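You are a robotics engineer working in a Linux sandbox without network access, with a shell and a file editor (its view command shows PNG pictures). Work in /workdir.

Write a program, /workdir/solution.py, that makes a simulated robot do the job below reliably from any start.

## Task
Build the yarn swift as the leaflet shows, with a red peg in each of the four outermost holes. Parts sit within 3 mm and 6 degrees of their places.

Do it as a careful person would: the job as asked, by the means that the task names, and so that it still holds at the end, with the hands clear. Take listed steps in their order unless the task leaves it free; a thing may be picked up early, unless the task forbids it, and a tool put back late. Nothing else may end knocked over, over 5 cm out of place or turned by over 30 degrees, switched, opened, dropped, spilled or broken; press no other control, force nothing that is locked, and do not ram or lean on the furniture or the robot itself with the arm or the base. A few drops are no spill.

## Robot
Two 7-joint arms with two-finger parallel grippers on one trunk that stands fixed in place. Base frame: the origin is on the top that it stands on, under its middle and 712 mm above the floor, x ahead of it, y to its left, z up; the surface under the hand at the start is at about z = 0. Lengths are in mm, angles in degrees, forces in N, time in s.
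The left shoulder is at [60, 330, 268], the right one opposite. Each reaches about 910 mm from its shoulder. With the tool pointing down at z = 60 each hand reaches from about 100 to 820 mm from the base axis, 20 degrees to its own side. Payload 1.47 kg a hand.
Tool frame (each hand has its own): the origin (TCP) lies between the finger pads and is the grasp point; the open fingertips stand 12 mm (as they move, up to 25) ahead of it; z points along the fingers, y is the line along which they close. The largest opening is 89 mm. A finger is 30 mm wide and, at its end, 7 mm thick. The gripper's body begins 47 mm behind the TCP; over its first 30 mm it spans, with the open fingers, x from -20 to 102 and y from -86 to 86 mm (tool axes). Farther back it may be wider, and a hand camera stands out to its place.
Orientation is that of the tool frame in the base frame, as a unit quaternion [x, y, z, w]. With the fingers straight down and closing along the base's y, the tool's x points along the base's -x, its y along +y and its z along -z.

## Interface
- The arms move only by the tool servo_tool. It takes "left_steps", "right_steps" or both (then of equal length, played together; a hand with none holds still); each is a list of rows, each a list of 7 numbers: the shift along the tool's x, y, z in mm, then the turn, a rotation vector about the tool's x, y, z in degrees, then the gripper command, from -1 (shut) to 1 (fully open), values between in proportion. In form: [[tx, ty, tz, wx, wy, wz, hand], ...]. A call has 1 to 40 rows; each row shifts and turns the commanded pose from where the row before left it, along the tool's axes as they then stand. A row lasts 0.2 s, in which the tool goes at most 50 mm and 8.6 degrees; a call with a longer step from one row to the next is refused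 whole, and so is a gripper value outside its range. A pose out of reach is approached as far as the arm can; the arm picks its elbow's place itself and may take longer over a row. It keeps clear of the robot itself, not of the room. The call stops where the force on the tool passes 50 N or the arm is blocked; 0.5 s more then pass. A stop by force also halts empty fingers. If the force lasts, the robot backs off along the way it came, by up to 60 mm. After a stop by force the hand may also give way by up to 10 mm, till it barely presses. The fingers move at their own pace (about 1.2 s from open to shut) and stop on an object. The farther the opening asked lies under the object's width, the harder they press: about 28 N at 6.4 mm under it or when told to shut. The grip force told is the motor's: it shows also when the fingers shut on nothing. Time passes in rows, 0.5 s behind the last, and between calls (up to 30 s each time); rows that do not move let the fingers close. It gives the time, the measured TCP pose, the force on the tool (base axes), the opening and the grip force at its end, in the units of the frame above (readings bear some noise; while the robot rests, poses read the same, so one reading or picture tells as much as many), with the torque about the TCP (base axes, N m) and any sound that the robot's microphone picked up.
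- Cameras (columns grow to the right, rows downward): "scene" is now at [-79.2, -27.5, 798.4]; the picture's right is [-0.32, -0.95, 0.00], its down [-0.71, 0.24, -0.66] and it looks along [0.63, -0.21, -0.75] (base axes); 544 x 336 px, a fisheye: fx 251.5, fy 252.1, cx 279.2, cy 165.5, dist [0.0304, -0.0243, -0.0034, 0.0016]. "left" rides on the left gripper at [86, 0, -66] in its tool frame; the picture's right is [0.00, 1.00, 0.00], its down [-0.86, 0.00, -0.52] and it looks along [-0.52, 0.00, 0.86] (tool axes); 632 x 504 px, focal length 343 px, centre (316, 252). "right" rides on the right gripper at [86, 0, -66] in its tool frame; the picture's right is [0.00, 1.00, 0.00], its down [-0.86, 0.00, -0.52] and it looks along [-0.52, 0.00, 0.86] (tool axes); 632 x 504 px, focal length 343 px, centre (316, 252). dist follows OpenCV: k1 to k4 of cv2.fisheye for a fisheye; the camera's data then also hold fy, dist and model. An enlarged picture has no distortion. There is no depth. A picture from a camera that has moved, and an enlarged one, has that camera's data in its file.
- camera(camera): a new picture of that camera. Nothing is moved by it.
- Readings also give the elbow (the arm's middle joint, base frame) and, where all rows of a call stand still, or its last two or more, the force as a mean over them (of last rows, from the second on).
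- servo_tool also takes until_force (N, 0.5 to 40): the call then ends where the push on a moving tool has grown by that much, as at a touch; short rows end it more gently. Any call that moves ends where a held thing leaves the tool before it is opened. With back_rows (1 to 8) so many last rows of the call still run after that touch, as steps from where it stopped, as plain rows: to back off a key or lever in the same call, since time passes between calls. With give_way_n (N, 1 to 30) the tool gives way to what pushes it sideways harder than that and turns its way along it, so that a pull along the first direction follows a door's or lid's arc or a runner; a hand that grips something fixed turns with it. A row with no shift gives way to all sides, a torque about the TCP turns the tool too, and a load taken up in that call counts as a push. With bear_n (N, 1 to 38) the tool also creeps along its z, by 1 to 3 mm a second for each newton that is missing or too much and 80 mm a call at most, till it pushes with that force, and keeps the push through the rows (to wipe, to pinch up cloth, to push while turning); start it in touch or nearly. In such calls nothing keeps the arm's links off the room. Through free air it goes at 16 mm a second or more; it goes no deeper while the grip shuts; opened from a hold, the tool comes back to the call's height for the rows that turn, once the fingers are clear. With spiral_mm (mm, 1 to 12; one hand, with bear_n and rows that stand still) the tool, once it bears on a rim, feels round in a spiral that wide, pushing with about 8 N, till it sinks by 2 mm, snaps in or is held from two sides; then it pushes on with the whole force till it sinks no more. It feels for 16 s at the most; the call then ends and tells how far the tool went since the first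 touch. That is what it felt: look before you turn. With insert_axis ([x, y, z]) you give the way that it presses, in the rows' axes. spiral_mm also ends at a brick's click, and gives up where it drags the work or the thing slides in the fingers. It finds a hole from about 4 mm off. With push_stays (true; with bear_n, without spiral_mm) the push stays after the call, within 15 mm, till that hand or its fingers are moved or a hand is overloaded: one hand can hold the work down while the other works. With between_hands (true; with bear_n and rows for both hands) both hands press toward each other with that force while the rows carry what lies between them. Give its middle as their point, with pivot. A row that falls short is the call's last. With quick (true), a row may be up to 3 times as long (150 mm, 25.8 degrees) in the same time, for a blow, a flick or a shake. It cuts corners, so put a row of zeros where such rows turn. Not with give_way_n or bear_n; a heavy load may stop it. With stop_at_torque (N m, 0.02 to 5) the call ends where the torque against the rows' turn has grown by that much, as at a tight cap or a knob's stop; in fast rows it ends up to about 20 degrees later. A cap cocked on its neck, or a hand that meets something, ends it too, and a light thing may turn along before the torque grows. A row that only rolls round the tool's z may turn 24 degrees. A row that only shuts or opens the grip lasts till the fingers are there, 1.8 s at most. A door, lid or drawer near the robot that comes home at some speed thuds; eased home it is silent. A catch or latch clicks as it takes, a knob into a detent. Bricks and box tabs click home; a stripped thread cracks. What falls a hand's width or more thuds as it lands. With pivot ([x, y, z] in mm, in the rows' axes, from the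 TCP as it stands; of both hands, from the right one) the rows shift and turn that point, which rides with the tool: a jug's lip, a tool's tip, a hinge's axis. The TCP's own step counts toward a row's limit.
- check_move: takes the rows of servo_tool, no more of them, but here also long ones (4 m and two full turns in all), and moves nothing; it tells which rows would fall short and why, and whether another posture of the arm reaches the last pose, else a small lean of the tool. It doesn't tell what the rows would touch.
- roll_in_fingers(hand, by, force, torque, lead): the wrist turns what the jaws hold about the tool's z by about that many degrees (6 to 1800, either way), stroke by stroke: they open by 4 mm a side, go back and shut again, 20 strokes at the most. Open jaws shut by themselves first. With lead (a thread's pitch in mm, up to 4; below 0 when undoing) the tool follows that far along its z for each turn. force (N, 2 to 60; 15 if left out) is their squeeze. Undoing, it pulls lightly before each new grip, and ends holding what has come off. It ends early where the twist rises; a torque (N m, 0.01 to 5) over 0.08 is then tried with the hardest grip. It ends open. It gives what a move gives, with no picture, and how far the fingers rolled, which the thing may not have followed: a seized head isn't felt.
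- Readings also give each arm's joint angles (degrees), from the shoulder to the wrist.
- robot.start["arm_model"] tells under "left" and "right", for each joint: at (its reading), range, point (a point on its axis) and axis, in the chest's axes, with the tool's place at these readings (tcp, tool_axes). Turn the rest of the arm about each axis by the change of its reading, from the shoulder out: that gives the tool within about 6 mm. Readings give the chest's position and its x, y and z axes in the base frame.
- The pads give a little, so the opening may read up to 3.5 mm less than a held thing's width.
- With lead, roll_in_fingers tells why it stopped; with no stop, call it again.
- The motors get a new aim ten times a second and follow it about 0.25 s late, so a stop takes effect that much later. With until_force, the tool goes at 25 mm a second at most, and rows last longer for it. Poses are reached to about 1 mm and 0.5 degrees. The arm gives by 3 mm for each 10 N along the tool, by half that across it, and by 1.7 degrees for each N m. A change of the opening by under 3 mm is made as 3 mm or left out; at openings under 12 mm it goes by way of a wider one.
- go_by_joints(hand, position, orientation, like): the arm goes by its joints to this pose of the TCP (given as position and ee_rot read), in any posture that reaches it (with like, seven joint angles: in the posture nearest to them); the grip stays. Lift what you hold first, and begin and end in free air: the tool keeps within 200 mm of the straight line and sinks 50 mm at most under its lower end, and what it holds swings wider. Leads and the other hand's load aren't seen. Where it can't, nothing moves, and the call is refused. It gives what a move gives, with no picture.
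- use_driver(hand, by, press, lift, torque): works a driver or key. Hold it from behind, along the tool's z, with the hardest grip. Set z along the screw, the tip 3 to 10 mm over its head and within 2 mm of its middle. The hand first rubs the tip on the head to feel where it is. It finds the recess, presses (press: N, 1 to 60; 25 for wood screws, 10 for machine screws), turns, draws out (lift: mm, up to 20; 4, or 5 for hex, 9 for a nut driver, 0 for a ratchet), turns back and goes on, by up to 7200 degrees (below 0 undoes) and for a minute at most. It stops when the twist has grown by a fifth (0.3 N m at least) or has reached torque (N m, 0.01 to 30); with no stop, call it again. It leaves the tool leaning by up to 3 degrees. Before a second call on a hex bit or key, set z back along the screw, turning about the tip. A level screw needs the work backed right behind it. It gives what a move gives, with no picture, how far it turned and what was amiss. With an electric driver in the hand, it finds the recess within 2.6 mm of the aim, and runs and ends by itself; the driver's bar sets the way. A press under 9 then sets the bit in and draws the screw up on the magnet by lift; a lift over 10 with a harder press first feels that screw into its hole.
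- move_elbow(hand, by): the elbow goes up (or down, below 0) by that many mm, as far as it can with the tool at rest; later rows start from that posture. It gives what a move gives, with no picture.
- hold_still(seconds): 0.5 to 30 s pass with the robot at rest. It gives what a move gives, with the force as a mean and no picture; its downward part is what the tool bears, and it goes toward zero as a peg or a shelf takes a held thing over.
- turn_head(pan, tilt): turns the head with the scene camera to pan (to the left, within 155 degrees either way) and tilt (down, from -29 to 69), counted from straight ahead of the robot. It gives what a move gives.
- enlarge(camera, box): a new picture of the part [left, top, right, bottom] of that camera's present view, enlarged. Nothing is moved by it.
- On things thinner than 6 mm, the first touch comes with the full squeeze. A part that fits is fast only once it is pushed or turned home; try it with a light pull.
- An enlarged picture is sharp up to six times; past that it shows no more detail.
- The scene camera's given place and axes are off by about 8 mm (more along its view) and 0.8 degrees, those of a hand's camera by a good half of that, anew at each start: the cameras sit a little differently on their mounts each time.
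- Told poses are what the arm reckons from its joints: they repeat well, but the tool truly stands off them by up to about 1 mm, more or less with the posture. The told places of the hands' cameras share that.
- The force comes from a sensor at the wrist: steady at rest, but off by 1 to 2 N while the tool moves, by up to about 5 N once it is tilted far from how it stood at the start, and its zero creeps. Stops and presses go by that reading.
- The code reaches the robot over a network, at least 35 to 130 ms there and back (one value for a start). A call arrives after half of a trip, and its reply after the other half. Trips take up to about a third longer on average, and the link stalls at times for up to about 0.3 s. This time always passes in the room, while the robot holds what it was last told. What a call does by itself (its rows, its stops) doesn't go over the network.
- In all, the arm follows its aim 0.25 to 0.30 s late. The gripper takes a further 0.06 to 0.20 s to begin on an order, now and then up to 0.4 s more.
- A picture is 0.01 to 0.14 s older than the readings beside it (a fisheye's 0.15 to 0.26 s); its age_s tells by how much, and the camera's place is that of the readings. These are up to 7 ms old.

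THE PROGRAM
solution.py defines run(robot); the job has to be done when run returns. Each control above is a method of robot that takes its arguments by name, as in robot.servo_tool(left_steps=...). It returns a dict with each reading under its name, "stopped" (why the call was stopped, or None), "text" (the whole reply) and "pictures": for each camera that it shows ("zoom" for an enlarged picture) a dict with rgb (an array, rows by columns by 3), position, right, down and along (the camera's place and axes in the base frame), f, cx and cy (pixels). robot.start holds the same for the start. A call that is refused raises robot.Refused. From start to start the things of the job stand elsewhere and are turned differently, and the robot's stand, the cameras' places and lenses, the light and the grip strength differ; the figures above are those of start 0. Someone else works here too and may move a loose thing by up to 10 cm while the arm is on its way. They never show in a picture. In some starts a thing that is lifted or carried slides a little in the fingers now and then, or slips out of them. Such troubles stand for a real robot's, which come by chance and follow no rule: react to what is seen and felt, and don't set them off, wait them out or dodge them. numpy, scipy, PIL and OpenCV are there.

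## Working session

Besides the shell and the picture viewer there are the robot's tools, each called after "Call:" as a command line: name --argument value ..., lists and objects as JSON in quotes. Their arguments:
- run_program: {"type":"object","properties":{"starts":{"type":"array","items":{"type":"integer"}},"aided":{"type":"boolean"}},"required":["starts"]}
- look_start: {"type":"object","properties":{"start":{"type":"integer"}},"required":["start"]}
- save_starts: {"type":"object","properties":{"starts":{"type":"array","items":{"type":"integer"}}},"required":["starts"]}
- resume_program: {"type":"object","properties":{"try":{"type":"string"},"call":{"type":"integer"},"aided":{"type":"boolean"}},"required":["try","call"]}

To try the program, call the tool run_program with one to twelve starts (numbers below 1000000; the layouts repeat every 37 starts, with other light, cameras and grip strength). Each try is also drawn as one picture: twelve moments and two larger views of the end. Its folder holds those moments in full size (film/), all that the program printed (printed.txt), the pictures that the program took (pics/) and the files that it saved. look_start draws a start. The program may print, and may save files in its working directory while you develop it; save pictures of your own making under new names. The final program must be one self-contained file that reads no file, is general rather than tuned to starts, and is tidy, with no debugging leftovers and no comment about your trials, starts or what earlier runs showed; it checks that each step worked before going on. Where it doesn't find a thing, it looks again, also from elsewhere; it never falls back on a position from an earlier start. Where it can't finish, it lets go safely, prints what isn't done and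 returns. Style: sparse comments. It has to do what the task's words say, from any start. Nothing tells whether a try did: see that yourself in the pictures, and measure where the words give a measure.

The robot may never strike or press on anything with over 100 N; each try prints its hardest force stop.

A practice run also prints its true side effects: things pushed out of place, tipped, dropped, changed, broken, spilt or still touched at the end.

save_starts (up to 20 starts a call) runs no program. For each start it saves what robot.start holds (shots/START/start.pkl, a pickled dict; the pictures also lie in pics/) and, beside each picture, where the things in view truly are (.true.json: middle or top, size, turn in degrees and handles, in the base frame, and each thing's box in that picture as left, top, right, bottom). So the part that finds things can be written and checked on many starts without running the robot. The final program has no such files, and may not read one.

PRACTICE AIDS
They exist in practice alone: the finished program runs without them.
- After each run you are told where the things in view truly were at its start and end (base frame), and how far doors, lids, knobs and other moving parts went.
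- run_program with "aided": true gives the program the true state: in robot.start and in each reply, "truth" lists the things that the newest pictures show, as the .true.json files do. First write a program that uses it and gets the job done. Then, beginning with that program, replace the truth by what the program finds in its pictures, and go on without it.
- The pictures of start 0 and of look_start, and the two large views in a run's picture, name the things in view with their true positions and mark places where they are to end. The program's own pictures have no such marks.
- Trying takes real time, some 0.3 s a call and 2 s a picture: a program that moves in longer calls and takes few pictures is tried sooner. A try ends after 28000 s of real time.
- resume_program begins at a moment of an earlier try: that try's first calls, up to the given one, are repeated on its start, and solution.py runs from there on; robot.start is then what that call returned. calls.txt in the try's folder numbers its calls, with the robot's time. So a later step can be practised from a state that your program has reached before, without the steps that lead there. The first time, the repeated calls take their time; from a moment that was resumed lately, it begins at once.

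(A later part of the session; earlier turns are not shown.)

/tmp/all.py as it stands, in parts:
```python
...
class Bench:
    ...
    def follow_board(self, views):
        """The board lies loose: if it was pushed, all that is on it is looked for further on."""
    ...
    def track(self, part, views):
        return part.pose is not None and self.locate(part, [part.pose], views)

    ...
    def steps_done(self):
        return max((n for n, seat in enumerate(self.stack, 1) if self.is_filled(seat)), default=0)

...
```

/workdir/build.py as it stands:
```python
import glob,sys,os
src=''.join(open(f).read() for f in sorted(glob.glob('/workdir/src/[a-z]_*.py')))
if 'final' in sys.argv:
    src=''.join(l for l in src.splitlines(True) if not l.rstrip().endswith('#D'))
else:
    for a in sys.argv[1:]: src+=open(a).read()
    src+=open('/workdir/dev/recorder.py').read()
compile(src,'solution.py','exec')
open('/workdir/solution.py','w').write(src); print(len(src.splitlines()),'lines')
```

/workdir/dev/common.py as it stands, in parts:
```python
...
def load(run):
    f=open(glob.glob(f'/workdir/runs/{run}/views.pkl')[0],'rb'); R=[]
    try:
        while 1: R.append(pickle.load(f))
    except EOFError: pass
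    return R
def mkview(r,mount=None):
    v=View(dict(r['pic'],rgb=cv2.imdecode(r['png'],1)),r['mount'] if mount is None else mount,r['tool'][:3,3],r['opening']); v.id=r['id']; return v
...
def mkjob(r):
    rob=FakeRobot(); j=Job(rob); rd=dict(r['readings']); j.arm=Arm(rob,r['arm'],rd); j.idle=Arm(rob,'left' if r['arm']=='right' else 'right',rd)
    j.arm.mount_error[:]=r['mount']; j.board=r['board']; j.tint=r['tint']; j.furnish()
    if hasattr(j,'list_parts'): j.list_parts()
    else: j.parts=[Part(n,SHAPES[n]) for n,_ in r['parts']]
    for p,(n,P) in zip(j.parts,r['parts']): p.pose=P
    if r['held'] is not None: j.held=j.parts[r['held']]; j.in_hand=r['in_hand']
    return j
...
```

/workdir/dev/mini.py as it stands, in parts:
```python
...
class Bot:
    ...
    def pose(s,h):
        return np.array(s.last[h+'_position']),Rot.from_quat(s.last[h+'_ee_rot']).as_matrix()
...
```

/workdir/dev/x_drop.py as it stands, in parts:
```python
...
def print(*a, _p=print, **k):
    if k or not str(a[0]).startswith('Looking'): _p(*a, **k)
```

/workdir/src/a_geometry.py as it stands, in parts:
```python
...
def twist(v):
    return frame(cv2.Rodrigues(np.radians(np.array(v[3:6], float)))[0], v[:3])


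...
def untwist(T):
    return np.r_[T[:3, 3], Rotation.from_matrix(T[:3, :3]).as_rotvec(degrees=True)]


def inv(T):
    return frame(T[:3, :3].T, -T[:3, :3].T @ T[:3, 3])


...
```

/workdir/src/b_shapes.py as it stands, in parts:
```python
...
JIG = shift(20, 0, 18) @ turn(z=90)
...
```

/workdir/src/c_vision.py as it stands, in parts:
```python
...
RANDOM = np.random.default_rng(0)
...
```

```bash
cd /workdir && cat > dev/mcfoot.py <<'E'
exec(open('/workdir/dev/common.py').read())
def note(*a): pass
def surveys(run):
    R=load(run); cur=[]
    for r in R+[None]:
        if r is not None and abs(r['tool'][2,3]-330)<6 and r['pic']['f']<400 and len(cur)<4: cur.append(r)
        else:
            if len(cur)>=3 and cur[0]['parts']: yield cur
            cur=[]
if __name__=='__main__':
  for run in sys.argv[1:]:
    for S in surveys(run):
        j=mkjob(S[-1])
        if j.steps_done()<1: continue
        views=[mkview(r) for r in S]; p0=j.foot.pose.copy(); out=[]; t=time.time()
        for k in range(40):
            j.foot.pose=p0@twist(RANDOM.normal(0,1,6)*(.7,.7,.5,.2,.2,.3))
            s=j.track(j.foot,views); out.append((s,*untwist(inv(j.board@JIG)@j.foot.pose)))
        o=np.array(out); med=np.median(o,0); d=np.abs(o-med)[:,1:4].max(1)
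        print(run,S[0]['id'],'done',j.steps_done(),'med',med,'jumps>2:',(d>2).sum(),'worst',o[d.argmax()][:4],'%.0fs'%(time.time()-t),flush=True)
E
(timeout 500 python dev/mcfoot.py 021_start14 034_start30 036_start59 039_start47 039_start49 > /tmp/m1.txt 2>&1 &) ; timeout 500 python dev/mcfoot.py 069_start143 071_start143 072_start143 074_start143 077_start143; sleep 5; cat /tmp/m1.txt; ls runs/*/views.pkl | head -5
```

```text
069_start143 25 done 3 med [ 0.85 -0.25 -0.18  0.14  0.09  0.17  0.04] jumps>2: 0 worst [ 0.85 -0.28 -0.13  0.02] 6s
071_start143 11 done 3 med [ 0.86 -0.49 -0.28 -0.06 -0.17  0.05  0.09] jumps>2: 0 worst [ 0.86 -0.47 -0.32  0.04] 6s
071_start143 21 done 3 med [ 0.86 -0.14 -0.21  0.22 -0.    0.09  0.01] jumps>2: 0 worst [ 0.86 -0.11 -0.23  0.3 ] 6s
071_start143 41 done 3 med [ 0.86 -0.26 -0.05  0.09  0.05  0.09  0.06] jumps>2: 0 worst [ 0.87 -0.24 -0.09  0.18] 6s
072_start143 23 done 3 med [ 0.85 -0.22 -0.06 -0.03 -0.09 -0.01  0.03] jumps>2: 0 worst [ 0.85 -0.21 -0.1   0.03] 6s
072_start143 33 done 3 med [ 0.84 -0.76 -0.38  0.03  0.08  0.09  0.  ] jumps>2: 0 worst [ 0.84 -0.74 -0.44  0.12] 6s
072_start143 53 done 3 med [ 0.85 -0.39 -0.13  0.17  0.05  0.13  0.03] jumps>2: 0 worst [ 0.85 -0.37 -0.16  0.24] 5s
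072_start143 73 done 3 med [ 0.85 -0.13 -0.   -0.14  0.14  0.15  0.11] jumps>2: 0 worst [ 0.84 -0.16  0.03 -0.24] 5s
072_start143 78 done 3 med [ 0.87 -0.35 -0.13 -0.08  0.05  0.14 -0.02] jumps>2: 0 worst [ 0.87 -0.36 -0.1  -0.15] 4s
074_start143 7 done 3 med [ 0.85 -0.14 -0.15  0.04  0.06  0.28  0.16] jumps>2: 0 worst [ 0.85 -0.13 -0.16  0.08] 5s
074_start143 12 done 3 med [ 0.87 -0.42 -0.03 -0.24  0.2  -0.   -0.02] jumps>2: 0 worst [ 0.87 -0.43  0.   -0.3 ] 4s
074_start143 29 done 3 med [ 0.82 -0.45 -0.27  0.07  0.02 -0.02  0.07] jumps>2: 0 worst [ 0.82 -0.47 -0.22 -0.01] 6s
074_start143 37 done 3 med [ 0.84 -0.37 -0.12 -0.15  0.12  0.01 -0.01] jumps>2: 0 worst [ 0.84 -0.35 -0.16 -0.08] 6s
074_start143 55 done 3 med [ 0.84 -0.47 -0.17 -0.01  0.28 -0.   -0.02] jumps>2: 0 worst [ 0.83 -0.49 -0.14 -0.09] 6s
074_start143 60 done 3 med [ 0.84  0.12  0.08 -0.33  0.14  0.75  0.31] jumps>2: 0 worst [ 0.84  0.11  0.05 -0.27] 4s
077_start143 21 done 3 med [ 0.83 -0.25 -0.38  0.05  0.07 -0.02  0.03] jumps>2: 0 worst [ 0.83 -0.27 -0.33 -0.05] 5s
077_start143 26 done 3 med [ 0.87 -0.25 -0.34  0.43 -0.03  0.37  0.16] jumps>2: 0 worst [ 0.87 -0.26 -0.31  0.37] 5s
077_start143 51 done 3 med [ 0.84 -0.07 -0.16 -0.   -0.1   0.1   0.32] jumps>2: 0 worst [ 0.84 -0.1  -0.09 -0.12] 6s
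077_start143 71 done 2 med [ 0.86 -0.37  0.09  0.1   0.02  0.21  0.28] jumps>2: 0 worst [ 0.86 -0.37  0.08  0.13] 6s
077_start143 76 done 2 med [ 0.88 -0.25  0.1   0.19  0.08  0.12  0.25] jumps>2: 0 worst [ 0.88 -0.26  0.15  0.14] 4s
021_start14 59 done 1 med [ 0.78 -0.08 -0.23  0.02  0.12  0.13  0.12] jumps>2: 0 worst [ 0.79 -0.09 -0.21 -0.02] 6s
034_start30 51 done 2 med [0.81 0.   0.26 0.05 0.74 0.24 0.54] jumps>2: 0 worst [0.81 0.01 0.22 0.12] 6s
036_start59 49 done 3 med [ 0.76  0.21 -0.07 -0.38  0.26  0.21  0.25] jumps>2: 0 worst [ 0.76  0.22 -0.07 -0.34] 5s
036_start59 54 done 3 med [ 0.78  0.43  0.21 -0.62  0.13  0.08 -0.08] jumps>2: 0 worst [ 0.79  0.41  0.18 -0.75] 4s
036_start59 59 done 3 med [ 0.73  0.03 -0.15  0.38  0.    0.46  0.18] jumps>2: 0 worst [ 0.71  0.03 -0.17  0.67] 4s
036_start59 64 done 3 med [ 0.84  0.79 -0.03 -0.51  0.24  0.01  0.04] jumps>2: 0 worst [ 0.84  0.8  -0.05 -0.48] 6s
036_start59 69 done 3 med [ 0.79  0.14  0.11 -0.14  0.15  0.27  0.17] jumps>2: 0 worst [ 0.79  0.16  0.17 -0.24] 5s
036_start59 74 done 3 med [ 0.83  0.65  0.46 -0.24  0.44  0.21  0.12] jumps>2: 0 worst [ 0.83  0.67  0.42 -0.18] 4s
036_start59 81 done 3 med [ 0.77  0.38 -0.35 -0.67 -0.05  0.04  0.09] jumps>2: 0 worst [ 0.77  0.35 -0.36 -0.81] 4s
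036_start59 86 done 3 med [ 0.77 -0.46  0.22 -0.16 -0.14  0.22  0.  ] jumps>2: 0 worst [ 0.77 -0.46  0.23 -0.07] 4s
036_start59 91 done 3 med [ 0.82  0.55  0.26 -0.09  0.31  0.04  0.13] jumps>2: 0 worst [ 0.82  0.54  0.28 -0.12] 6s
039_start47 27 done 1 med [ 0.86  0.17  0.02 -0.01 -0.53 -0.06 -0.08] jumps>2: 0 worst [ 0.86  0.17  0.05 -0.01] 6s
039_start47 57 done 2 med [ 0.87  0.19  0.14 -0.1  -0.2   0.06 -0.04] jumps>2: 0 worst [ 0.86  0.19  0.12 -0.07] 6s
039_start47 65 done 2 med [ 0.88  0.24  0.16 -0.24 -0.35  0.17  0.06] jumps>2: 0 worst [ 0.88  0.25  0.18 -0.28] 6s
039_start47 85 done 3 med [ 0.85  0.05  0.23 -0.25 -0.38  0.1  -0.02] jumps>2: 0 worst [ 0.85  0.05  0.21 -0.22] 6s
039_start49 45 done 1 med [ 0.81 -0.07  0.54 -0.7  -0.04  0.1   0.07] jumps>2: 0 worst [ 0.8  -0.09  0.57 -0.75] 6s
039_start49 73 done 2 med [ 0.82 -0.27  0.36 -0.56 -0.2   0.09  0.2 ] jumps>2: 0 worst [ 0.82 -0.28  0.4  -0.62] 6s
039_start49 78 done 2 med [ 0.86 -0.36  0.6  -0.68  0.02  0.09  0.12] jumps>2: 0 worst [ 0.86 -0.38  0.64 -0.73] 4s
039_start49 95 done 3 med [ 0.86 -0.38  0.45 -0.55 -0.15  0.05  0.17] jumps>2: 0 worst [ 0.85 -0.36  0.4  -0.45] 5s
runs/016_start12/views.pkl
runs/016_start13/views.pkl
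runs/021_start1/views.pkl
runs/021_start10/views.pkl
runs/021_start14/views.pkl
```

```bash
cd /workdir && sed -n 1,100p src/a_geometry.py && cat > dev/blow.py <<'E'
exec(open('/workdir/dev/mcfoot.py').read().split("if __name__")[0])
S=list(surveys('077_start143'))[0]
j=mkjob(S[-1]); views=[mkview(r) for r in S]
j.board=twist(untwist(j.board))
for p in j.parts:
    if p.pose is not None: p.pose=twist(untwist(p.pose))
for k in range(18):
    j.follow_board(views)
    for p in j.parts[:4]: j.track(p,views)
    print(k+1,'%.1e %.1e'%(np.linalg.det(j.board)-1,np.linalg.det(j.foot.pose)-1),j.steps_done(),flush=True)
E
timeout 300 python dev/blow.py
```

```text
"""Builds the yarn swift: cross foot, spindle, collar, plain arm, teal arm, four pegs.

Poses are 4x4 matrices in the base frame; lengths are in mm, angles in degrees.
"""
import itertools
from collections import namedtuple
from contextlib import suppress
from functools import cache, cached_property

import cv2
import numpy as np
from scipy.spatial.transform import Rotation


# ---------------------------------------------------------------- geometry

def frame(axes, origin):
    T = np.eye(4)
    T[:3, :3], T[:3, 3] = axes, origin
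    return T


def shift(x=0.0, y=0.0, z=0.0):
    return frame(np.eye(3), (x, y, z))


def turn(x=0.0, y=0.0, z=0.0):
    return twist((0, 0, 0, x, y, z))


def twist(v):
    return frame(cv2.Rodrigues(np.radians(np.array(v[3:6], float)))[0], v[:3])


def swung(centre, yaw):
    return shift(*centre) @ turn(z=yaw) @ shift(*-centre)


def untwist(T):
    return np.r_[T[:3, 3], Rotation.from_matrix(T[:3, :3]).as_rotvec(degrees=True)]


def inv(T):
    return frame(T[:3, :3].T, -T[:3, :3].T @ T[:3, 3])


def apply(T, points):
    return np.asarray(points) @ np.swapaxes(T[..., :3, :3], -1, -2) + (
        T[:3, 3] if T.ndim == 2 else T[..., None, :3, 3])


def norm(v):
    return np.sqrt(np.einsum("...i,...i->...", v, v))


def unit(v):
    return v / np.maximum(norm(v), 1e-9)[..., None]


def wrap(angle, period=360.0):
    return (angle + period / 2) % period - period / 2


def heading(v):
    return np.degrees(np.arctan2(v[1], v[0]))


def angle(a, b):
    return np.degrees(np.arccos(np.clip(np.dot(a, b), -1, 1)))


def spread(low, high, pitch):
    n = max(1, int(round(abs(high - low) / pitch)))
    return low + (high - low) * (np.arange(n) + 0.5) / n


UP = np.array([0.0, 0.0, 1.0])


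class Solid:
    """A box, or a cylinder along its z."""

    def __init__(self, pose, half, is_round=False):
        self.pose, self.half, self.is_round = pose, np.array(half, float), is_round

    def moved(self, T):
        return Solid(T @ self.pose, self.half, self.is_round)

    def grown(self, by):
        return Solid(self.pose, self.half + by, self.is_round)

    def distance(self, points):
        q = np.abs(apply(inv(self.pose), points))
        if self.is_round:
            q = np.stack([norm(q[..., :2]), q[..., 2]], -1) - self.half[1:]
        else:
            q = q - self.half
        return norm(np.maximum(q, 0)) + np.minimum(q.max(-1), 0)

    def hides(self, points, eye, grow=0.0):
1 -2.2e-16 -4.4e-16 3
2 -3.3e-16 -1.9e-15 3
3 -2.1e-15 -1.3e-14 3
4 -1.9e-14 -1.0e-13 3
5 -1.7e-13 -8.9e-13 3
6 -1.6e-12 -7.9e-12 3
7 -1.4e-11 -7.1e-11 3
8 -1.3e-10 -6.3e-10 3
9 -1.1e-09 -5.7e-09 3
10 -1.0e-08 -5.1e-08 3
11 -9.2e-08 -4.6e-07 3
12 -8.3e-07 -4.2e-06 3
13 -7.5e-06 -3.7e-05 3
14 -6.7e-05 -3.4e-04 3
15 -6.1e-04 -3.0e-03 3
16 -6.1e-04 -3.0e-03 0
17 -6.1e-04 -3.0e-03 0
18 -6.1e-04 -3.0e-03 0
```

```bash
cd /workdir && python - <<'E'
p='src/a_geometry.py'; s=open(p).read()
s=s.replace('''def inv(T):
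    return frame(T[:3, :3].T, -T[:3, :3].T @ T[:3, 3])


''','').replace('import numpy as np\n','import numpy as np\nfrom numpy.linalg import inv\n')
open(p,'w').write(s)
E
sed -i 's/range(18)/range(60)/' dev/blow.py; timeout 400 python dev/blow.py | awk 'NR%10==0'
python - <<'E'
import numpy as np,timeit
T=np.eye(4)
def frame(a,o):
    T=np.eye(4);T[:3,:3],T[:3,3]=a,o;return T
print(timeit.timeit(lambda:np.linalg.inv(T),number=50000)*20,timeit.timeit(lambda:frame(T[:3,:3].T,-T[:3,:3].T@T[:3,3]),number=50000)*20,'us')
E
python build.py final && grep -cE "note\(|truth|#D" solution.py; awk 'length>100' solution.py | wc -l; diff solution.py dev/final_078.py; cp solution.py dev/final_093.py; cp -r src src_bak16
```

```text
10 2.2e-16 1.3e-15 3
20 0.0e+00 3.1e-15 3
30 1.3e-15 5.8e-15 3
40 1.6e-15 8.0e-15 3
50 2.2e-15 8.4e-15 3
60 1.8e-15 9.5e-15 3
3.438899460002176 4.258888459999071 us
2015 lines
0
0
12d11
< from numpy.linalg import inv
41a41,44
> 
> 
> def inv(T):
>     return frame(T[:3, :3].T, -T[:3, :3].T @ T[:3, 3])
```

Call:
run_program --starts '[161,162,163,164,165,166,167,168,169,170,171,172]'

```text
start 161: the program ran to its end; ended at 883 s after 594 calls; force stops 0; side effects: none; picture: runs/093_start161/film.png
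truly, at the start (base frame, mm): swift cross foot middle [320.0, -83.0, 18.0], turned 93.0 degrees; swift spindle middle [255.0, -50.0, 50.0], turned -90.0 degrees; swift collar middle [386.0, -19.0, 17.0], turned -132.0 degrees; plain swift arm middle [150.0, -155.0, 15.0], turned -90.0 degrees; teal swift arm middle [150.0, -545.0, 15.0], turned -90.0 degrees; swift peg middle [255.0, -580.0, 53.0], turned -90.0 degrees; swift peg middle [255.0, -665.0, 53.0], turned -90.0 degrees; swift peg middle [345.0, -580.0, 53.0], turned -90.0 degrees; swift peg middle [345.0, -665.0, 53.0], turned -90.0 degrees; felt pen middle [612.0, -124.0, 298.0], turned 56.0 degrees; jute pouch middle [635.0, -93.0, 310.0], turned -90.0 degrees; sealed crayon case middle [625.0, 136.0, 422.0], turned -90.0 degrees; twine roll middle [623.0, -333.0, 246.0], turned -90.0 degrees; yarn swift leaflet middle [510.0, -350.0, 133.0], turned -90.0 degrees; twine roll middle [623.0, -333.0, 322.0], turned -90.0 degrees; twine roll middle [623.0, -397.0, 246.0], turned -90.0 degrees
truly, at the end (base frame, mm): swift cross foot middle [285.0, -351.0, 18.0], turned 0.0 degrees; swift spindle middle [285.0, -351.0, 54.0], turned -148.0 degrees; swift collar middle [284.0, -351.0, 41.0], turned 178.0 degrees; plain swift arm middle [284.0, -351.0, 61.0], turned 135.0 degrees; teal swift arm middle [284.0, -351.0, 61.0], turned 46.0 degrees; swift peg middle [399.0, -233.0, 101.0], turned -138.0 degrees; swift peg middle [402.0, -467.0, 101.0], turned 138.0 degrees; swift peg middle [167.0, -236.0, 101.0], turned -6.0 degrees; paper towel roll middle [590.0, 433.0, 302.0], turned 90.0 degrees; jute pouch middle [635.0, -93.0, 310.0], turned -90.0 degrees; sealed crayon case middle [625.0, 136.0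, 422.0], turned -90.0 degrees; left socket flap middle [579.0, 400.0, 4.0], turned to -0.0 degrees (shut 0.0, open 95.0); twine roll middle [623.0, -333.0, 246.0], turned -90.0 degrees; yarn swift leaflet middle [515.0, -351.0, 133.0], turned -91.0 degrees
truly, parts that move: left socket flap turns from 0 (shut) to 95 (open) degrees: -0 at the start, -0 to -0 on the way, -0 at the end
The yarn swift is built.

start 162: the program ran to its end; ended at 500 s after 362 calls; force stops 0; side effects: none; picture: runs/093_start162/film.png
truly, at the start (base frame, mm): swift cross foot middle [340.0, 3.0, 18.0], turned -101.0 degrees; swift spindle middle [255.0, 50.0, 50.0], turned -90.0 degrees; swift collar middle [117.0, -246.0, 15.0], turned -169.0 degrees; plain swift arm middle [148.0, 30.0, 15.0], turned -104.0 degrees; teal swift arm middle [173.0, -544.0, 15.0], turned 92.0 degrees; swift peg middle [255.0, -480.0, 53.0], turned -90.0 degrees; swift peg middle [255.0, -565.0, 53.0], turned -90.0 degrees; swift peg middle [345.0, -565.0, 53.0], turned -90.0 degrees; felt pen middle [612.0, -24.0, 298.0], turned 56.0 degrees; felt pen middle [612.0, 5.0, 302.0], turned 50.0 degrees; felt pen middle [629.0, -13.0, 295.0], turned -165.0 degrees; felt pen middle [612.0, 20.0, 302.0], turned -99.0 degrees; felt pen middle [625.0, 1.0, 298.0], turned -103.0 degrees; felt pen middle [613.0, 36.0, 298.0], turned -100.0 degrees; jute pouch middle [635.0, 7.0, 310.0], turned -90.0 degrees; felt pen middle [623.0, 42.0, 298.0], turned 55.0 degrees
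truly, at the end (base frame, mm): swift cross foot middle [284.0, -250.0, 18.0], turned -180.0 degrees; swift spindle middle [284.0, -250.0, 54.0], turned -134.0 degrees; swift collar middle [285.0, -249.0, 41.0], turned 153.0 degrees; plain swift arm middle [284.0, -250.0, 61.0], turned 135.0 degrees; teal swift arm middle [284.0, -250.0, 61.0], turned -135.0 degrees; swift peg middle [401.0, -135.0, 103.0], turned -15.0 degrees; swift peg middle [168.0, -133.0, 101.0], turned 15.0 degrees; swift peg middle [400.0, -367.0, 101.0], turned -61.0 degrees; felt pen middle [612.0, 5.0, 302.0], turned 50.0 degrees; felt pen middle [612.0, -24.0, 298.0], turned 56.0 degrees; jute pouch middle [635.0, 7.0, 310.0], turned -90.0 degrees; paper towel roll middle [590.0, 533.0, 302.0], turned 90.0 degrees; sealed crayon case middle [625.0, 236.0, 422.0], turned -90.0 degrees; twine roll middle [623.0, -233.0, 246.0], turned -90.0 degrees; left socket flap middle [579.0, 500.0, 4.0], turned to -0.0 degrees (shut 0.0, open 95.0); yarn swift leaflet middle [510.0, -250.0, 133.0], turned -90.0 degrees
truly, parts that move: left socket flap turns from 0 (shut) to 95 (open) degrees: -0 at the start, -0 to -0 on the way, -0 at the end
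The yarn swift is built.

start 163: the program ran to its end; ended at 697 s after 506 calls; force stops 0; side effects: none; picture: runs/093_start163/film.png
truly, at the start (base frame, mm): swift cross foot middle [352.0, 47.0, 18.0], turned 76.0 degrees; swift spindle middle [255.0, 50.0, 50.0], turned -90.0 degrees; swift collar middle [367.0, -150.0, 17.0], turned -52.0 degrees; plain swift arm middle [152.0, -13.0, 15.0], turned -102.0 degrees; teal swift arm middle [150.0, -445.0, 15.0], turned -90.0 degrees; swift peg middle [255.0, -480.0, 53.0], turned -90.0 degrees; swift peg middle [255.0, -565.0, 53.0], turned -90.0 degrees; swift peg middle [345.0, -480.0, 53.0], turned -90.0 degrees; swift peg middle [345.0, -565.0, 53.0], turned -90.0 degrees; felt pen middle [613.0, 36.0, 298.0], turned -100.0 degrees; jute pouch middle [635.0, 7.0, 310.0], turned -90.0 degrees; twine roll middle [623.0, -233.0, 322.0], turned -90.0 degrees; twine roll middle [623.0, -233.0, 246.0], turned -90.0 degrees; twine roll middle [623.0, -297.0, 322.0], turned -90.0 degrees; big tub lid middle [623.0, -297.0, 394.0], turned -90.0 degrees; big clear tub middle [623.0, -297.0, 296.0], turned -90.0 degrees
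truly, at the end (base frame, mm): swift cross foot middle [285.0, -250.0, 18.0], turned 0.0 degrees; swift spindle middle [285.0, -250.0, 54.0], turned -135.0 degrees; swift collar middle [284.0, -250.0, 41.0], turned -68.0 degrees; plain swift arm middle [285.0, -250.0, 61.0], turned 135.0 degrees; teal swift arm middle [285.0, -250.0, 61.0], turned 45.0 degrees; swift peg middle [168.0, -365.0, 103.0], turned -76.0 degrees; swift peg middle [168.0, -133.0, 101.0], turned 114.0 degrees; swift peg middle [403.0, -134.0, 99.0], turned -32.0 degrees; swift peg middle [402.0, -367.0, 101.0], turned -60.0 degrees; felt pen middle [612.0, 20.0, 302.0], turned -99.0 degrees; felt pen middle [612.0, 5.0, 302.0], turned 50.0 degrees; felt pen middle [612.0, -24.0, 298.0], turned 56.0 degrees; jute pouch middle [635.0, 7.0, 310.0], turned -90.0 degrees; paper towel roll middle [590.0, 533.0, 302.0], turned 90.0 degrees; sealed crayon case middle [625.0, 236.0, 422.0], turned -90.0 degrees; twine roll middle [623.0, -233.0, 246.0], turned -90.0 degrees
truly, parts that move: left socket flap turns from 0 (shut) to 95 (open) degrees: -0 at the start, -0 to -0 on the way, -0 at the end
Looking again: stopped in row 16 (right hand): the held thing left the tool; the commanded pose is now the measured one
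The yarn swift is built.

start 164: the program ran to its end; ended at 1612 s after 1158 calls; force stops 0; side effects: none; picture: runs/093_start164/film.png
truly, at the start (base frame, mm): swift cross foot middle [363.0, -15.0, 18.0], turned -91.0 degrees; swift spindle middle [255.0, -50.0, 50.0], turned -90.0 degrees; swift collar middle [305.0, -134.0, 17.0], turned 74.0 degrees; plain swift arm middle [163.0, -112.0, 15.0], turned -89.0 degrees; teal swift arm middle [114.0, -642.0, 14.0], turned 99.0 degrees; swift peg middle [255.0, -580.0, 53.0], turned -90.0 degrees; swift peg middle [255.0, -665.0, 53.0], turned -90.0 degrees; swift peg middle [345.0, -580.0, 53.0], turned -90.0 degrees; swift peg middle [345.0, -665.0, 53.0], turned -90.0 degrees; felt pen middle [612.0, -124.0, 298.0], turned 56.0 degrees; jute pouch middle [635.0, -93.0, 310.0], turned -90.0 degrees; sealed crayon case middle [625.0, 136.0, 422.0], turned -90.0 degrees; twine roll middle [623.0, -333.0, 322.0], turned -90.0 degrees; twine roll middle [623.0, -333.0, 246.0], turned -90.0 degrees; yarn swift leaflet middle [510.0, -350.0, 133.0], turned -90.0 degrees; twine roll middle [623.0, -397.0, 322.0], turned -90.0 degrees
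truly, at the end (base frame, mm): swift cross foot middle [285.0, -350.0, 18.0], turned 180.0 degrees; swift spindle middle [284.0, -350.0, 54.0], turned -149.0 degrees; swift collar middle [285.0, -350.0, 41.0], turned 27.0 degrees; plain swift arm middle [284.0, -350.0, 61.0], turned 135.0 degrees; teal swift arm middle [284.0, -351.0, 61.0], turned -135.0 degrees; swift peg middle [400.0, -234.0, 103.0], turned -15.0 degrees; swift peg middle [560.0, -623.0, 11.0], turned -12.0 degrees; swift peg middle [400.0, -467.0, 101.0], turned -61.0 degrees; paper towel roll middle [590.0, 433.0, 302.0], turned 90.0 degrees; jute pouch middle [635.0, -93.0, 310.0], turned -90.0 degrees; sealed crayon case middle [625.0, 136.0, 422.0], turned -90.0 degrees; left socket flap middle [579.0, 400.0, 4.0], turned to -0.0 degrees (shut 0.0, open 95.0); twine roll middle [623.0, -333.0, 322.0], turned -90.0 degrees; twine roll middle [623.0, -333.0, 246.0], turned -90.0 degrees; yarn swift leaflet middle [510.0, -350.0, 133.0], turned -90.0 degrees
truly, parts that move: left socket flap turns from 0 (shut) to 95 (open) degrees: -0 at the start, -0 to -0 on the way, -0 at the end
Looking again: stopped in row 9 (right hand): the held thing left the tool; the commanded pose is now the measured one
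Stopped: too many attempts have failed
Not done: peg, the last check.

start 165: the program ran to its end; ended at 556 s after 419 calls; force stops 0; side effects: none; picture: runs/093_start165/film.png
truly, at the start (base frame, mm): swift cross foot middle [365.0, 10.0, 18.0], turned -90.0 degrees; swift spindle middle [255.0, 50.0, 50.0], turned -90.0 degrees; swift collar middle [300.0, 22.0, 17.0], turned 100.0 degrees; plain swift arm middle [130.0, -16.0, 15.0], turned 103.0 degrees; teal swift arm middle [150.0, -445.0, 15.0], turned -90.0 degrees; swift peg middle [255.0, -480.0, 53.0], turned -90.0 degrees; swift peg middle [255.0, -565.0, 53.0], turned -90.0 degrees; swift peg middle [345.0, -480.0, 53.0], turned -90.0 degrees; swift peg middle [345.0, -565.0, 53.0], turned -90.0 degrees; jute pouch middle [635.0, 7.0, 310.0], turned -90.0 degrees; twine roll middle [623.0, -233.0, 246.0], turned -90.0 degrees; twine roll middle [623.0, -233.0, 322.0], turned -90.0 degrees; yarn swift leaflet middle [510.0, -250.0, 133.0], turned -90.0 degrees; twine roll middle [623.0, -297.0, 246.0], turned -90.0 degrees; big clear tub middle [623.0, -297.0, 296.0], turned -90.0 degrees; twine roll middle [623.0, -297.0, 322.0], turned -90.0 degrees
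truly, at the end (base frame, mm): swift cross foot middle [285.0, -250.0, 18.0], turned -180.0 degrees; swift spindle middle [285.0, -250.0, 54.0], turned -135.0 degrees; swift collar middle [286.0, -249.0, 41.0], turned 65.0 degrees; plain swift arm middle [285.0, -250.0, 61.0], turned -45.0 degrees; teal swift arm middle [285.0, -250.0, 61.0], turned 45.0 degrees; swift peg middle [401.0, -134.0, 103.0], turned -14.0 degrees; swift peg middle [403.0, -366.0, 101.0], turned -44.0 degrees; swift peg middle [169.0, -367.0, 99.0], turned -74.0 degrees; swift peg middle [169.0, -134.0, 101.0], turned 16.0 degrees; coloured pencil middle [610.0, -563.0, 308.0], turned -167.0 degrees; coloured pencil middle [610.0, -601.0, 308.0], turned -133.0 degrees; coloured pencil middle [610.0, -621.0, 308.0], turned -146.0 degrees; coloured pencil middle [617.0, -571.0, 307.0], turned 117.0 degrees; coloured pencil middle [616.0, -628.0, 307.0], turned -155.0 degrees; jute pouch middle [635.0, -592.0, 310.0], turned -90.0 degrees; coloured pencil middle [654.0, -583.0, 310.0], turned -10.0 degrees
truly, parts that move: left socket flap turns from 0 (shut) to 95 (open) degrees: -0 at the start, -0 to -0 on the way, -0 at the end
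The yarn swift is built.

start 166: the program ran to its end; ended at 486 s after 352 calls; force stops 0; side effects: none; picture: runs/093_start166/film.png
truly, at the start (base frame, mm): swift cross foot middle [384.0, -6.0, 18.0], turned -176.0 degrees; swift collar middle [293.0, -135.0, 17.0], turned -178.0 degrees; plain swift arm middle [166.0, -62.0, 15.0], turned 88.0 degrees; teal swift arm middle [204.0, -573.0, 15.0], turned 90.0 degrees; swift peg middle [255.0, -530.0, 53.0], turned -90.0 degrees; swift peg middle [255.0, -615.0, 53.0], turned -90.0 degrees; swift peg middle [345.0, -530.0, 53.0], turned -90.0 degrees; swift peg middle [345.0, -615.0, 53.0], turned -90.0 degrees; jute pouch middle [635.0, -43.0, 310.0], turned -90.0 degrees; twine roll middle [623.0, -283.0, 322.0], turned -90.0 degrees; twine roll middle [623.0, -283.0, 246.0], turned -90.0 degrees; yarn swift leaflet middle [510.0, -300.0, 133.0], turned -90.0 degrees; big clear tub middle [623.0, -347.0, 296.0], turned -90.0 degrees; sealed crayon case middle [625.0, 186.0, 422.0], turned -90.0 degrees; twine roll middle [623.0, -347.0, 322.0], turned -90.0 degrees; twine roll middle [623.0, -347.0, 246.0], turned -90.0 degrees
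truly, at the end (base frame, mm): swift cross foot middle [285.0, -300.0, 18.0], turned 180.0 degrees; swift spindle middle [284.0, -300.0, 54.0], turned -137.0 degrees; swift collar middle [284.0, -300.0, 41.0], turned 155.0 degrees; plain swift arm middle [284.0, -300.0, 61.0], turned -46.0 degrees; teal swift arm middle [284.0, -301.0, 61.0], turned -136.0 degrees; swift peg middle [401.0, -185.0, 103.0], turned -15.0 degrees; swift peg middle [399.0, -419.0, 101.0], turned -45.0 degrees; swift peg middle [166.0, -416.0, 99.0], turned -91.0 degrees; swift peg middle [169.0, -182.0, 101.0], turned 15.0 degrees; coloured pencil middle [610.0, -651.0, 308.0], turned -133.0 degrees; coloured pencil middle [610.0, -671.0, 308.0], turned -146.0 degrees; coloured pencil middle [617.0, -621.0, 307.0], turned 117.0 degrees; coloured pencil middle [616.0, -678.0, 307.0], turned -155.0 degrees; paper towel roll middle [590.0, 483.0, 302.0], turned 90.0 degrees; jute pouch middle [635.0, -642.0, 310.0], turned -90.0 degrees; coloured pencil middle [654.0, -633.0, 310.0], turned -10.0 degrees
truly, parts that move: left socket flap turns from 0 (shut) to 95 (open) degrees: -0 at the start, -0 to -0 on the way, -0 at the end
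The yarn swift is built.

start 167: the program ran to its end; ended at 482 s after 339 calls; force stops 0; side effects: none; picture: runs/093_start167/film.png
truly, at the start (base frame, mm): swift cross foot middle [308.0, 40.0, 17.0], turned -18.0 degrees; swift spindle middle [255.0, -50.0, 50.0], turned -90.0 degrees; swift collar middle [218.0, -171.0, 17.0], turned -52.0 degrees; plain swift arm middle [150.0, -155.0, 15.0], turned -90.0 degrees; teal swift arm middle [159.0, -614.0, 15.0], turned -103.0 degrees; swift peg middle [255.0, -580.0, 53.0], turned -90.0 degrees; swift peg middle [255.0, -665.0, 53.0], turned -90.0 degrees; swift peg middle [345.0, -580.0, 53.0], turned -90.0 degrees; swift peg middle [345.0, -665.0, 53.0], turned -90.0 degrees; felt pen middle [612.0, -80.0, 302.0], turned -99.0 degrees; felt pen middle [612.0, -95.0, 302.0], turned 50.0 degrees; felt pen middle [612.0, -124.0, 298.0], turned 56.0 degrees; jute pouch middle [635.0, -93.0, 310.0], turned -90.0 degrees; felt pen middle [629.0, -113.0, 295.0], turned -165.0 degrees; sealed crayon case middle [625.0, 136.0, 422.0], turned -90.0 degrees; twine roll middle [623.0, -333.0, 246.0], turned -90.0 degrees
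truly, at the end (base frame, mm): swift cross foot middle [285.0, -350.0, 18.0], turned 0.0 degrees; swift spindle middle [284.0, -350.0, 54.0], turned -149.0 degrees; swift collar middle [284.0, -350.0, 41.0], turned -96.0 degrees; plain swift arm middle [284.0, -350.0, 61.0], turned 135.0 degrees; teal swift arm middle [284.0, -349.0, 61.0], turned 44.0 degrees; swift peg middle [402.0, -234.0, 101.0], turned -15.0 degrees; swift peg middle [399.0, -467.0, 101.0], turned -45.0 degrees; swift peg middle [166.0, -465.0, 101.0], turned -106.0 degrees; swift peg middle [169.0, -232.0, 101.0], turned -1.0 degrees; coloured pencil middle [610.0, -701.0, 308.0], turned -133.0 degrees; coloured pencil middle [610.0, -721.0, 308.0], turned -146.0 degrees; coloured pencil middle [617.0, -671.0, 307.0], turned 117.0 degrees; coloured pencil middle [616.0, -728.0, 307.0], turned -155.0 degrees; paper towel roll middle [590.0, 433.0, 302.0], turned 90.0 degrees; jute pouch middle [635.0, -692.0, 310.0], turned -90.0 degrees; coloured pencil middle [654.0, -683.0, 310.0], turned -10.0 degrees
truly, parts that move: left socket flap turns from 0 (shut) to 95 (open) degrees: -0 at the start, -0 to -0 on the way, -0 at the end
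The yarn swift is built.

start 168: the program ran to its end; ended at 963 s after 677 calls; force stops 0; side effects: none; picture: runs/093_start168/film.png
truly, at the start (base frame, mm): swift cross foot middle [347.0, -87.0, 18.0], turned 91.0 degrees; swift spindle middle [255.0, 0.0, 50.0], turned -90.0 degrees; swift collar middle [349.0, -284.0, 17.0], turned 47.0 degrees; plain swift arm middle [150.0, -105.0, 15.0], turned -90.0 degrees; teal swift arm middle [171.0, -554.0, 15.0], turned -77.0 degrees; swift peg middle [255.0, -530.0, 53.0], turned -90.0 degrees; swift peg middle [255.0, -615.0, 53.0], turned -90.0 degrees; swift peg middle [345.0, -615.0, 53.0], turned -90.0 degrees; jute pouch middle [635.0, -43.0, 310.0], turned -90.0 degrees; sealed crayon case middle [625.0, 186.0, 422.0], turned -90.0 degrees; twine roll middle [623.0, -283.0, 322.0], turned -90.0 degrees; twine roll middle [623.0, -283.0, 246.0], turned -90.0 degrees; twine roll middle [623.0, -347.0, 322.0], turned -90.0 degrees; big clear tub middle [623.0, -347.0, 296.0], turned -90.0 degrees; big tub lid middle [623.0, -347.0, 394.0], turned -90.0 degrees; twine roll middle [623.0, -347.0, 246.0], turned -90.0 degrees
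truly, at the end (base frame, mm): swift cross foot middle [285.0, -299.0, 18.0], turned 0.0 degrees; swift spindle middle [378.0, -176.0, 12.0], turned -142.0 degrees; swift collar middle [353.0, 115.0, 11.0], turned 90.0 degrees; plain swift arm middle [150.0, -105.0, 15.0], turned -90.0 degrees; teal swift arm middle [171.0, -554.0, 15.0], turned -77.0 degrees; swift peg middle [255.0, -530.0, 53.0], turned -90.0 degrees; swift peg middle [255.0, -615.0, 53.0], turned -90.0 degrees; swift peg middle [345.0, -530.0, 53.0], turned -90.0 degrees; swift peg middle [345.0, -615.0, 53.0], turned -90.0 degrees; yarn swift leaflet middle [510.0, -300.0, 133.0], turned -90.0 degrees; paper towel roll middle [590.0, 483.0, 302.0], turned 90.0 degrees; swift bottom foot middle [285.0, -300.0, 18.0], turned -90.0 degrees; felt pen middle [612.0, -74.0, 298.0], turned 56.0 degrees; twine roll middle [623.0, -283.0, 246.0], turned -90.0 degrees; swift project board middle [265.0, -300.0, 14.0], turned -90.0 degrees; felt pen middle [612.0, -45.0, 302.0], turned 50.0 degrees
truly, parts that move: left socket flap turns from 0 (shut) to 95 (open) degrees: -0 at the start, -0 to -0 on the way, -0 at the end
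Looking again: stopped in row 10 (right hand): the held thing left the tool; the commanded pose is now the measured one
Looking again: the spindle lies the other way up
Looking again: the spindle lies the other way up
Looking again: the spindle lies the other way up
Looking again: the spindle isn't where it was seen
Looking again: the spindle lies the other way up
Looking again: the spindle lies the other way up
Looking again: the spindle lies the other way up
Looking again: the spindle lies the other way up
Looking again: the spindle lies the other way up
Looking again: the spindle lies the other way up
Looking again: the spindle lies the other way up
Looking again: the spindle isn't where it was seen
Stopped: too many attempts have failed
Not done: spindle, collar, plain arm, teal arm, peg, peg, peg, peg, the last check.

start 169: the program ran to its end; ended at 544 s after 392 calls; force stops 0; side effects: none; picture: runs/093_start169/film.png
truly, at the start (base frame, mm): swift cross foot middle [418.0, 156.0, 17.0], turned -156.0 degrees; swift spindle middle [255.0, 150.0, 50.0], turned -90.0 degrees; swift collar middle [269.0, 87.0, 17.0], turned -105.0 degrees; plain swift arm middle [158.0, -55.0, 15.0], turned -100.0 degrees; teal swift arm middle [163.0, -511.0, 15.0], turned 91.0 degrees; swift peg middle [255.0, -380.0, 53.0], turned -90.0 degrees; swift peg middle [255.0, -465.0, 53.0], turned -90.0 degrees; swift peg middle [345.0, -380.0, 53.0], turned -90.0 degrees; swift peg middle [345.0, -465.0, 53.0], turned -90.0 degrees; twine roll middle [624.0, -133.0, 322.0], turned -90.0 degrees; twine roll middle [624.0, -133.0, 246.0], turned -90.0 degrees; yarn swift leaflet middle [510.0, -150.0, 133.0], turned -90.0 degrees; felt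 pen middle [612.0, 120.0, 302.0], turned -99.0 degrees; big clear tub middle [624.0, -197.0, 296.0], turned -90.0 degrees; twine roll middle [624.0, -197.0, 322.0], turned -90.0 degrees; twine roll middle [624.0, -197.0, 246.0], turned -90.0 degrees
truly, at the end (base frame, mm): swift cross foot middle [285.0, -150.0, 18.0], turned -180.0 degrees; swift spindle middle [284.0, -149.0, 54.0], turned -122.0 degrees; swift collar middle [285.0, -149.0, 41.0], turned -125.0 degrees; plain swift arm middle [284.0, -149.0, 61.0], turned 134.0 degrees; teal swift arm middle [284.0, -149.0, 61.0], turned -136.0 degrees; swift peg middle [403.0, -34.0, 101.0], turned -31.0 degrees; swift peg middle [398.0, -268.0, 101.0], turned -47.0 degrees; swift peg middle [166.0, -264.0, 101.0], turned -46.0 degrees; swift peg middle [169.0, -30.0, 101.0], turned 1.0 degrees; coloured pencil middle [610.0, -463.0, 308.0], turned -167.0 degrees; coloured pencil middle [610.0, -501.0, 308.0], turned -133.0 degrees; coloured pencil middle [610.0, -520.0, 308.0], turned -146.0 degrees; coloured pencil middle [617.0, -470.0, 307.0], turned 117.0 degrees; coloured pencil middle [616.0, -528.0, 307.0], turned -155.0 degrees; jute pouch middle [635.0, -492.0, 310.0], turned -90.0 degrees; coloured pencil middle [652.0, -503.0, 310.0], turned 95.0 degrees
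The yarn swift is built.

start 170: the program ran to its end; ended at 592 s after 434 calls; force stops 0; side effects: none; picture: runs/093_start170/film.png
truly, at the start (base frame, mm): swift cross foot middle [353.0, 107.0, 18.0], turned -178.0 degrees; swift spindle middle [255.0, 50.0, 50.0], turned -90.0 degrees; swift collar middle [186.0, -147.0, 17.0], turned -118.0 degrees; plain swift arm middle [77.0, -63.0, 12.0], turned -102.0 degrees; teal swift arm middle [162.0, -492.0, 15.0], turned -91.0 degrees; swift peg middle [255.0, -480.0, 53.0], turned -90.0 degrees; swift peg middle [255.0, -565.0, 53.0], turned -90.0 degrees; swift peg middle [345.0, -565.0, 53.0], turned -90.0 degrees; felt pen middle [612.0, -24.0, 298.0], turned 56.0 degrees; felt pen middle [612.0, 5.0, 302.0], turned 50.0 degrees; felt pen middle [629.0, -13.0, 295.0], turned -165.0 degrees; felt pen middle [612.0, 20.0, 302.0], turned -99.0 degrees; felt pen middle [613.0, 36.0, 298.0], turned -100.0 degrees; jute pouch middle [635.0, 7.0, 310.0], turned -90.0 degrees; felt pen middle [623.0, 43.0, 298.0], turned 55.0 degrees; twine roll middle [624.0, -233.0, 322.0], turned -90.0 degrees
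truly, at the end (base frame, mm): swift cross foot middle [285.0, -250.0, 18.0], turned -180.0 degrees; swift spindle middle [285.0, -250.0, 54.0], turned 165.0 degrees; swift collar middle [285.0, -250.0, 41.0], turned -146.0 degrees; plain swift arm middle [285.0, -250.0, 61.0], turned 135.0 degrees; teal swift arm middle [285.0, -250.0, 61.0], turned -135.0 degrees; swift peg middle [401.0, -132.0, 101.0], turned -15.0 degrees; swift peg middle [168.0, -134.0, 101.0], turned 3.0 degrees; swift peg middle [401.0, -367.0, 101.0], turned -61.0 degrees; felt pen middle [613.0, 36.0, 298.0], turned -100.0 degrees; felt pen middle [612.0, 20.0, 302.0], turned -99.0 degrees; felt pen middle [612.0, 5.0, 302.0], turned 50.0 degrees; felt pen middle [612.0, -24.0, 298.0], turned 56.0 degrees; felt pen middle [629.0, -13.0, 295.0], turned -165.0 degrees; paper towel roll middle [590.0, 533.0, 302.0], turned 90.0 degrees; jute pouch middle [635.0, 7.0, 310.0], turned -90.0 degrees; sealed crayon case middle [625.0, 237.0, 422.0], turned -90.0 degrees
truly, parts that move: left socket flap turns from 0 (shut) to 95 (open) degrees: -0 at the start, -0 to -0 on the way, -0 at the end
Looking again: stopped in row 12 (right hand): the held thing left the tool; the commanded pose is now the measured one
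The yarn swift is built.

start 171: the program ran to its end; ended at 509 s after 366 calls; force stops 0; side effects: none; picture: runs/093_start171/film.png
truly, at the start (base frame, mm): swift cross foot middle [369.0, -6.0, 18.0], turned 114.0 degrees; swift collar middle [293.0, -170.0, 17.0], turned -18.0 degrees; plain swift arm middle [150.0, -155.0, 15.0], turned -90.0 degrees; teal swift arm middle [141.0, -616.0, 15.0], turned -96.0 degrees; swift peg middle [255.0, -580.0, 53.0], turned -90.0 degrees; swift peg middle [255.0, -665.0, 53.0], turned -90.0 degrees; swift peg middle [345.0, -580.0, 53.0], turned -90.0 degrees; swift peg middle [345.0, -665.0, 53.0], turned -90.0 degrees; felt pen middle [612.0, -124.0, 298.0], turned 56.0 degrees; jute pouch middle [635.0, -93.0, 310.0], turned -90.0 degrees; felt pen middle [629.0, -113.0, 295.0], turned -165.0 degrees; sealed crayon case middle [625.0, 137.0, 422.0], turned -90.0 degrees; twine roll middle [624.0, -333.0, 246.0], turned -90.0 degrees; twine roll middle [624.0, -333.0, 322.0], turned -90.0 degrees; yarn swift leaflet middle [510.0, -350.0, 133.0], turned -90.0 degrees; twine roll middle [624.0, -397.0, 246.0], turned -90.0 degrees
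truly, at the end (base frame, mm): swift cross foot middle [285.0, -350.0, 18.0], turned 0.0 degrees; swift spindle middle [285.0, -350.0, 54.0], turned -149.0 degrees; swift collar middle [285.0, -351.0, 41.0], turned -55.0 degrees; plain swift arm middle [285.0, -351.0, 61.0], turned 134.0 degrees; teal swift arm middle [285.0, -351.0, 61.0], turned 45.0 degrees; swift peg middle [402.0, -235.0, 101.0], turned -15.0 degrees; swift peg middle [400.0, -469.0, 101.0], turned -43.0 degrees; swift peg middle [168.0, -467.0, 101.0], turned -104.0 degrees; swift peg middle [169.0, -233.0, 101.0], turned 0.0 degrees; coloured pencil middle [610.0, -701.0, 308.0], turned -133.0 degrees; coloured pencil middle [610.0, -720.0, 308.0], turned -146.0 degrees; coloured pencil middle [617.0, -670.0, 307.0], turned 117.0 degrees; coloured pencil middle [616.0, -728.0, 307.0], turned -155.0 degrees; paper towel roll middle [590.0, 433.0, 302.0], turned 90.0 degrees; jute pouch middle [635.0, -692.0, 310.0], turned -90.0 degrees; coloured pencil middle [654.0, -683.0, 310.0], turned -10.0 degrees
truly, parts that move: left socket flap turns from 0 (shut) to 95 (open) degrees: -0 at the start, -0 to -0 on the way, -0 at the end
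The yarn swift is built.

start 172: the program ran to its end; ended at 483 s after 356 calls; force stops 0; side effects: none; picture: runs/093_start172/film.png
truly, at the start (base frame, mm): swift cross foot middle [400.0, -14.0, 18.0], turned 136.0 degrees; swift spindle middle [255.0, -50.0, 50.0], turned -90.0 degrees; swift collar middle [369.0, -288.0, 17.0], turned 112.0 degrees; plain swift arm middle [148.0, -103.0, 15.0], turned 91.0 degrees; teal swift arm middle [150.0, -545.0, 15.0], turned -90.0 degrees; swift peg middle [255.0, -580.0, 53.0], turned -90.0 degrees; swift peg middle [255.0, -665.0, 53.0], turned -90.0 degrees; swift peg middle [345.0, -580.0, 53.0], turned -90.0 degrees; swift peg middle [345.0, -665.0, 53.0], turned -90.0 degrees; felt pen middle [612.0, -95.0, 302.0], turned 50.0 degrees; felt pen middle [625.0, -99.0, 298.0], turned -103.0 degrees; felt pen middle [612.0, -124.0, 298.0], turned 56.0 degrees; felt pen middle [629.0, -113.0, 295.0], turned -165.0 degrees; jute pouch middle [635.0, -93.0, 310.0], turned -90.0 degrees; sealed crayon case middle [625.0, 136.0, 422.0], turned -90.0 degrees; twine roll middle [623.0, -333.0, 322.0], turned -90.0 degrees
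truly, at the end (base frame, mm): swift cross foot middle [285.0, -350.0, 18.0], turned -180.0 degrees; swift spindle middle [285.0, -350.0, 54.0], turned -146.0 degrees; swift collar middle [285.0, -350.0, 41.0], turned 79.0 degrees; plain swift arm middle [285.0, -350.0, 61.0], turned -45.0 degrees; teal swift arm middle [285.0, -350.0, 61.0], turned 45.0 degrees; swift peg middle [401.0, -233.0, 101.0], turned -13.0 degrees; swift peg middle [402.0, -466.0, 101.0], turned -45.0 degrees; swift peg middle [168.0, -466.0, 101.0], turned -105.0 degrees; swift peg middle [168.0, -234.0, 101.0], turned 1.0 degrees; coloured pencil middle [610.0, -701.0, 308.0], turned -133.0 degrees; coloured pencil middle [617.0, -671.0, 307.0], turned 117.0 degrees; coloured pencil middle [616.0, -728.0, 307.0], turned -155.0 degrees; paper towel roll middle [590.0, 433.0, 302.0], turned 90.0 degrees; jute pouch middle [635.0, -692.0, 310.0], turned -90.0 degrees; coloured pencil middle [654.0, -683.0, 310.0], turned -10.0 degrees; felt pen middle [611.0, -882.0, 305.0], turned -52.0 degrees
truly, parts that move: left socket flap turns from 0 (shut) to 95 (open) degrees: -0 at the start, -0 to -0 on the way, -0 at the end
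The yarn swift is built.
```

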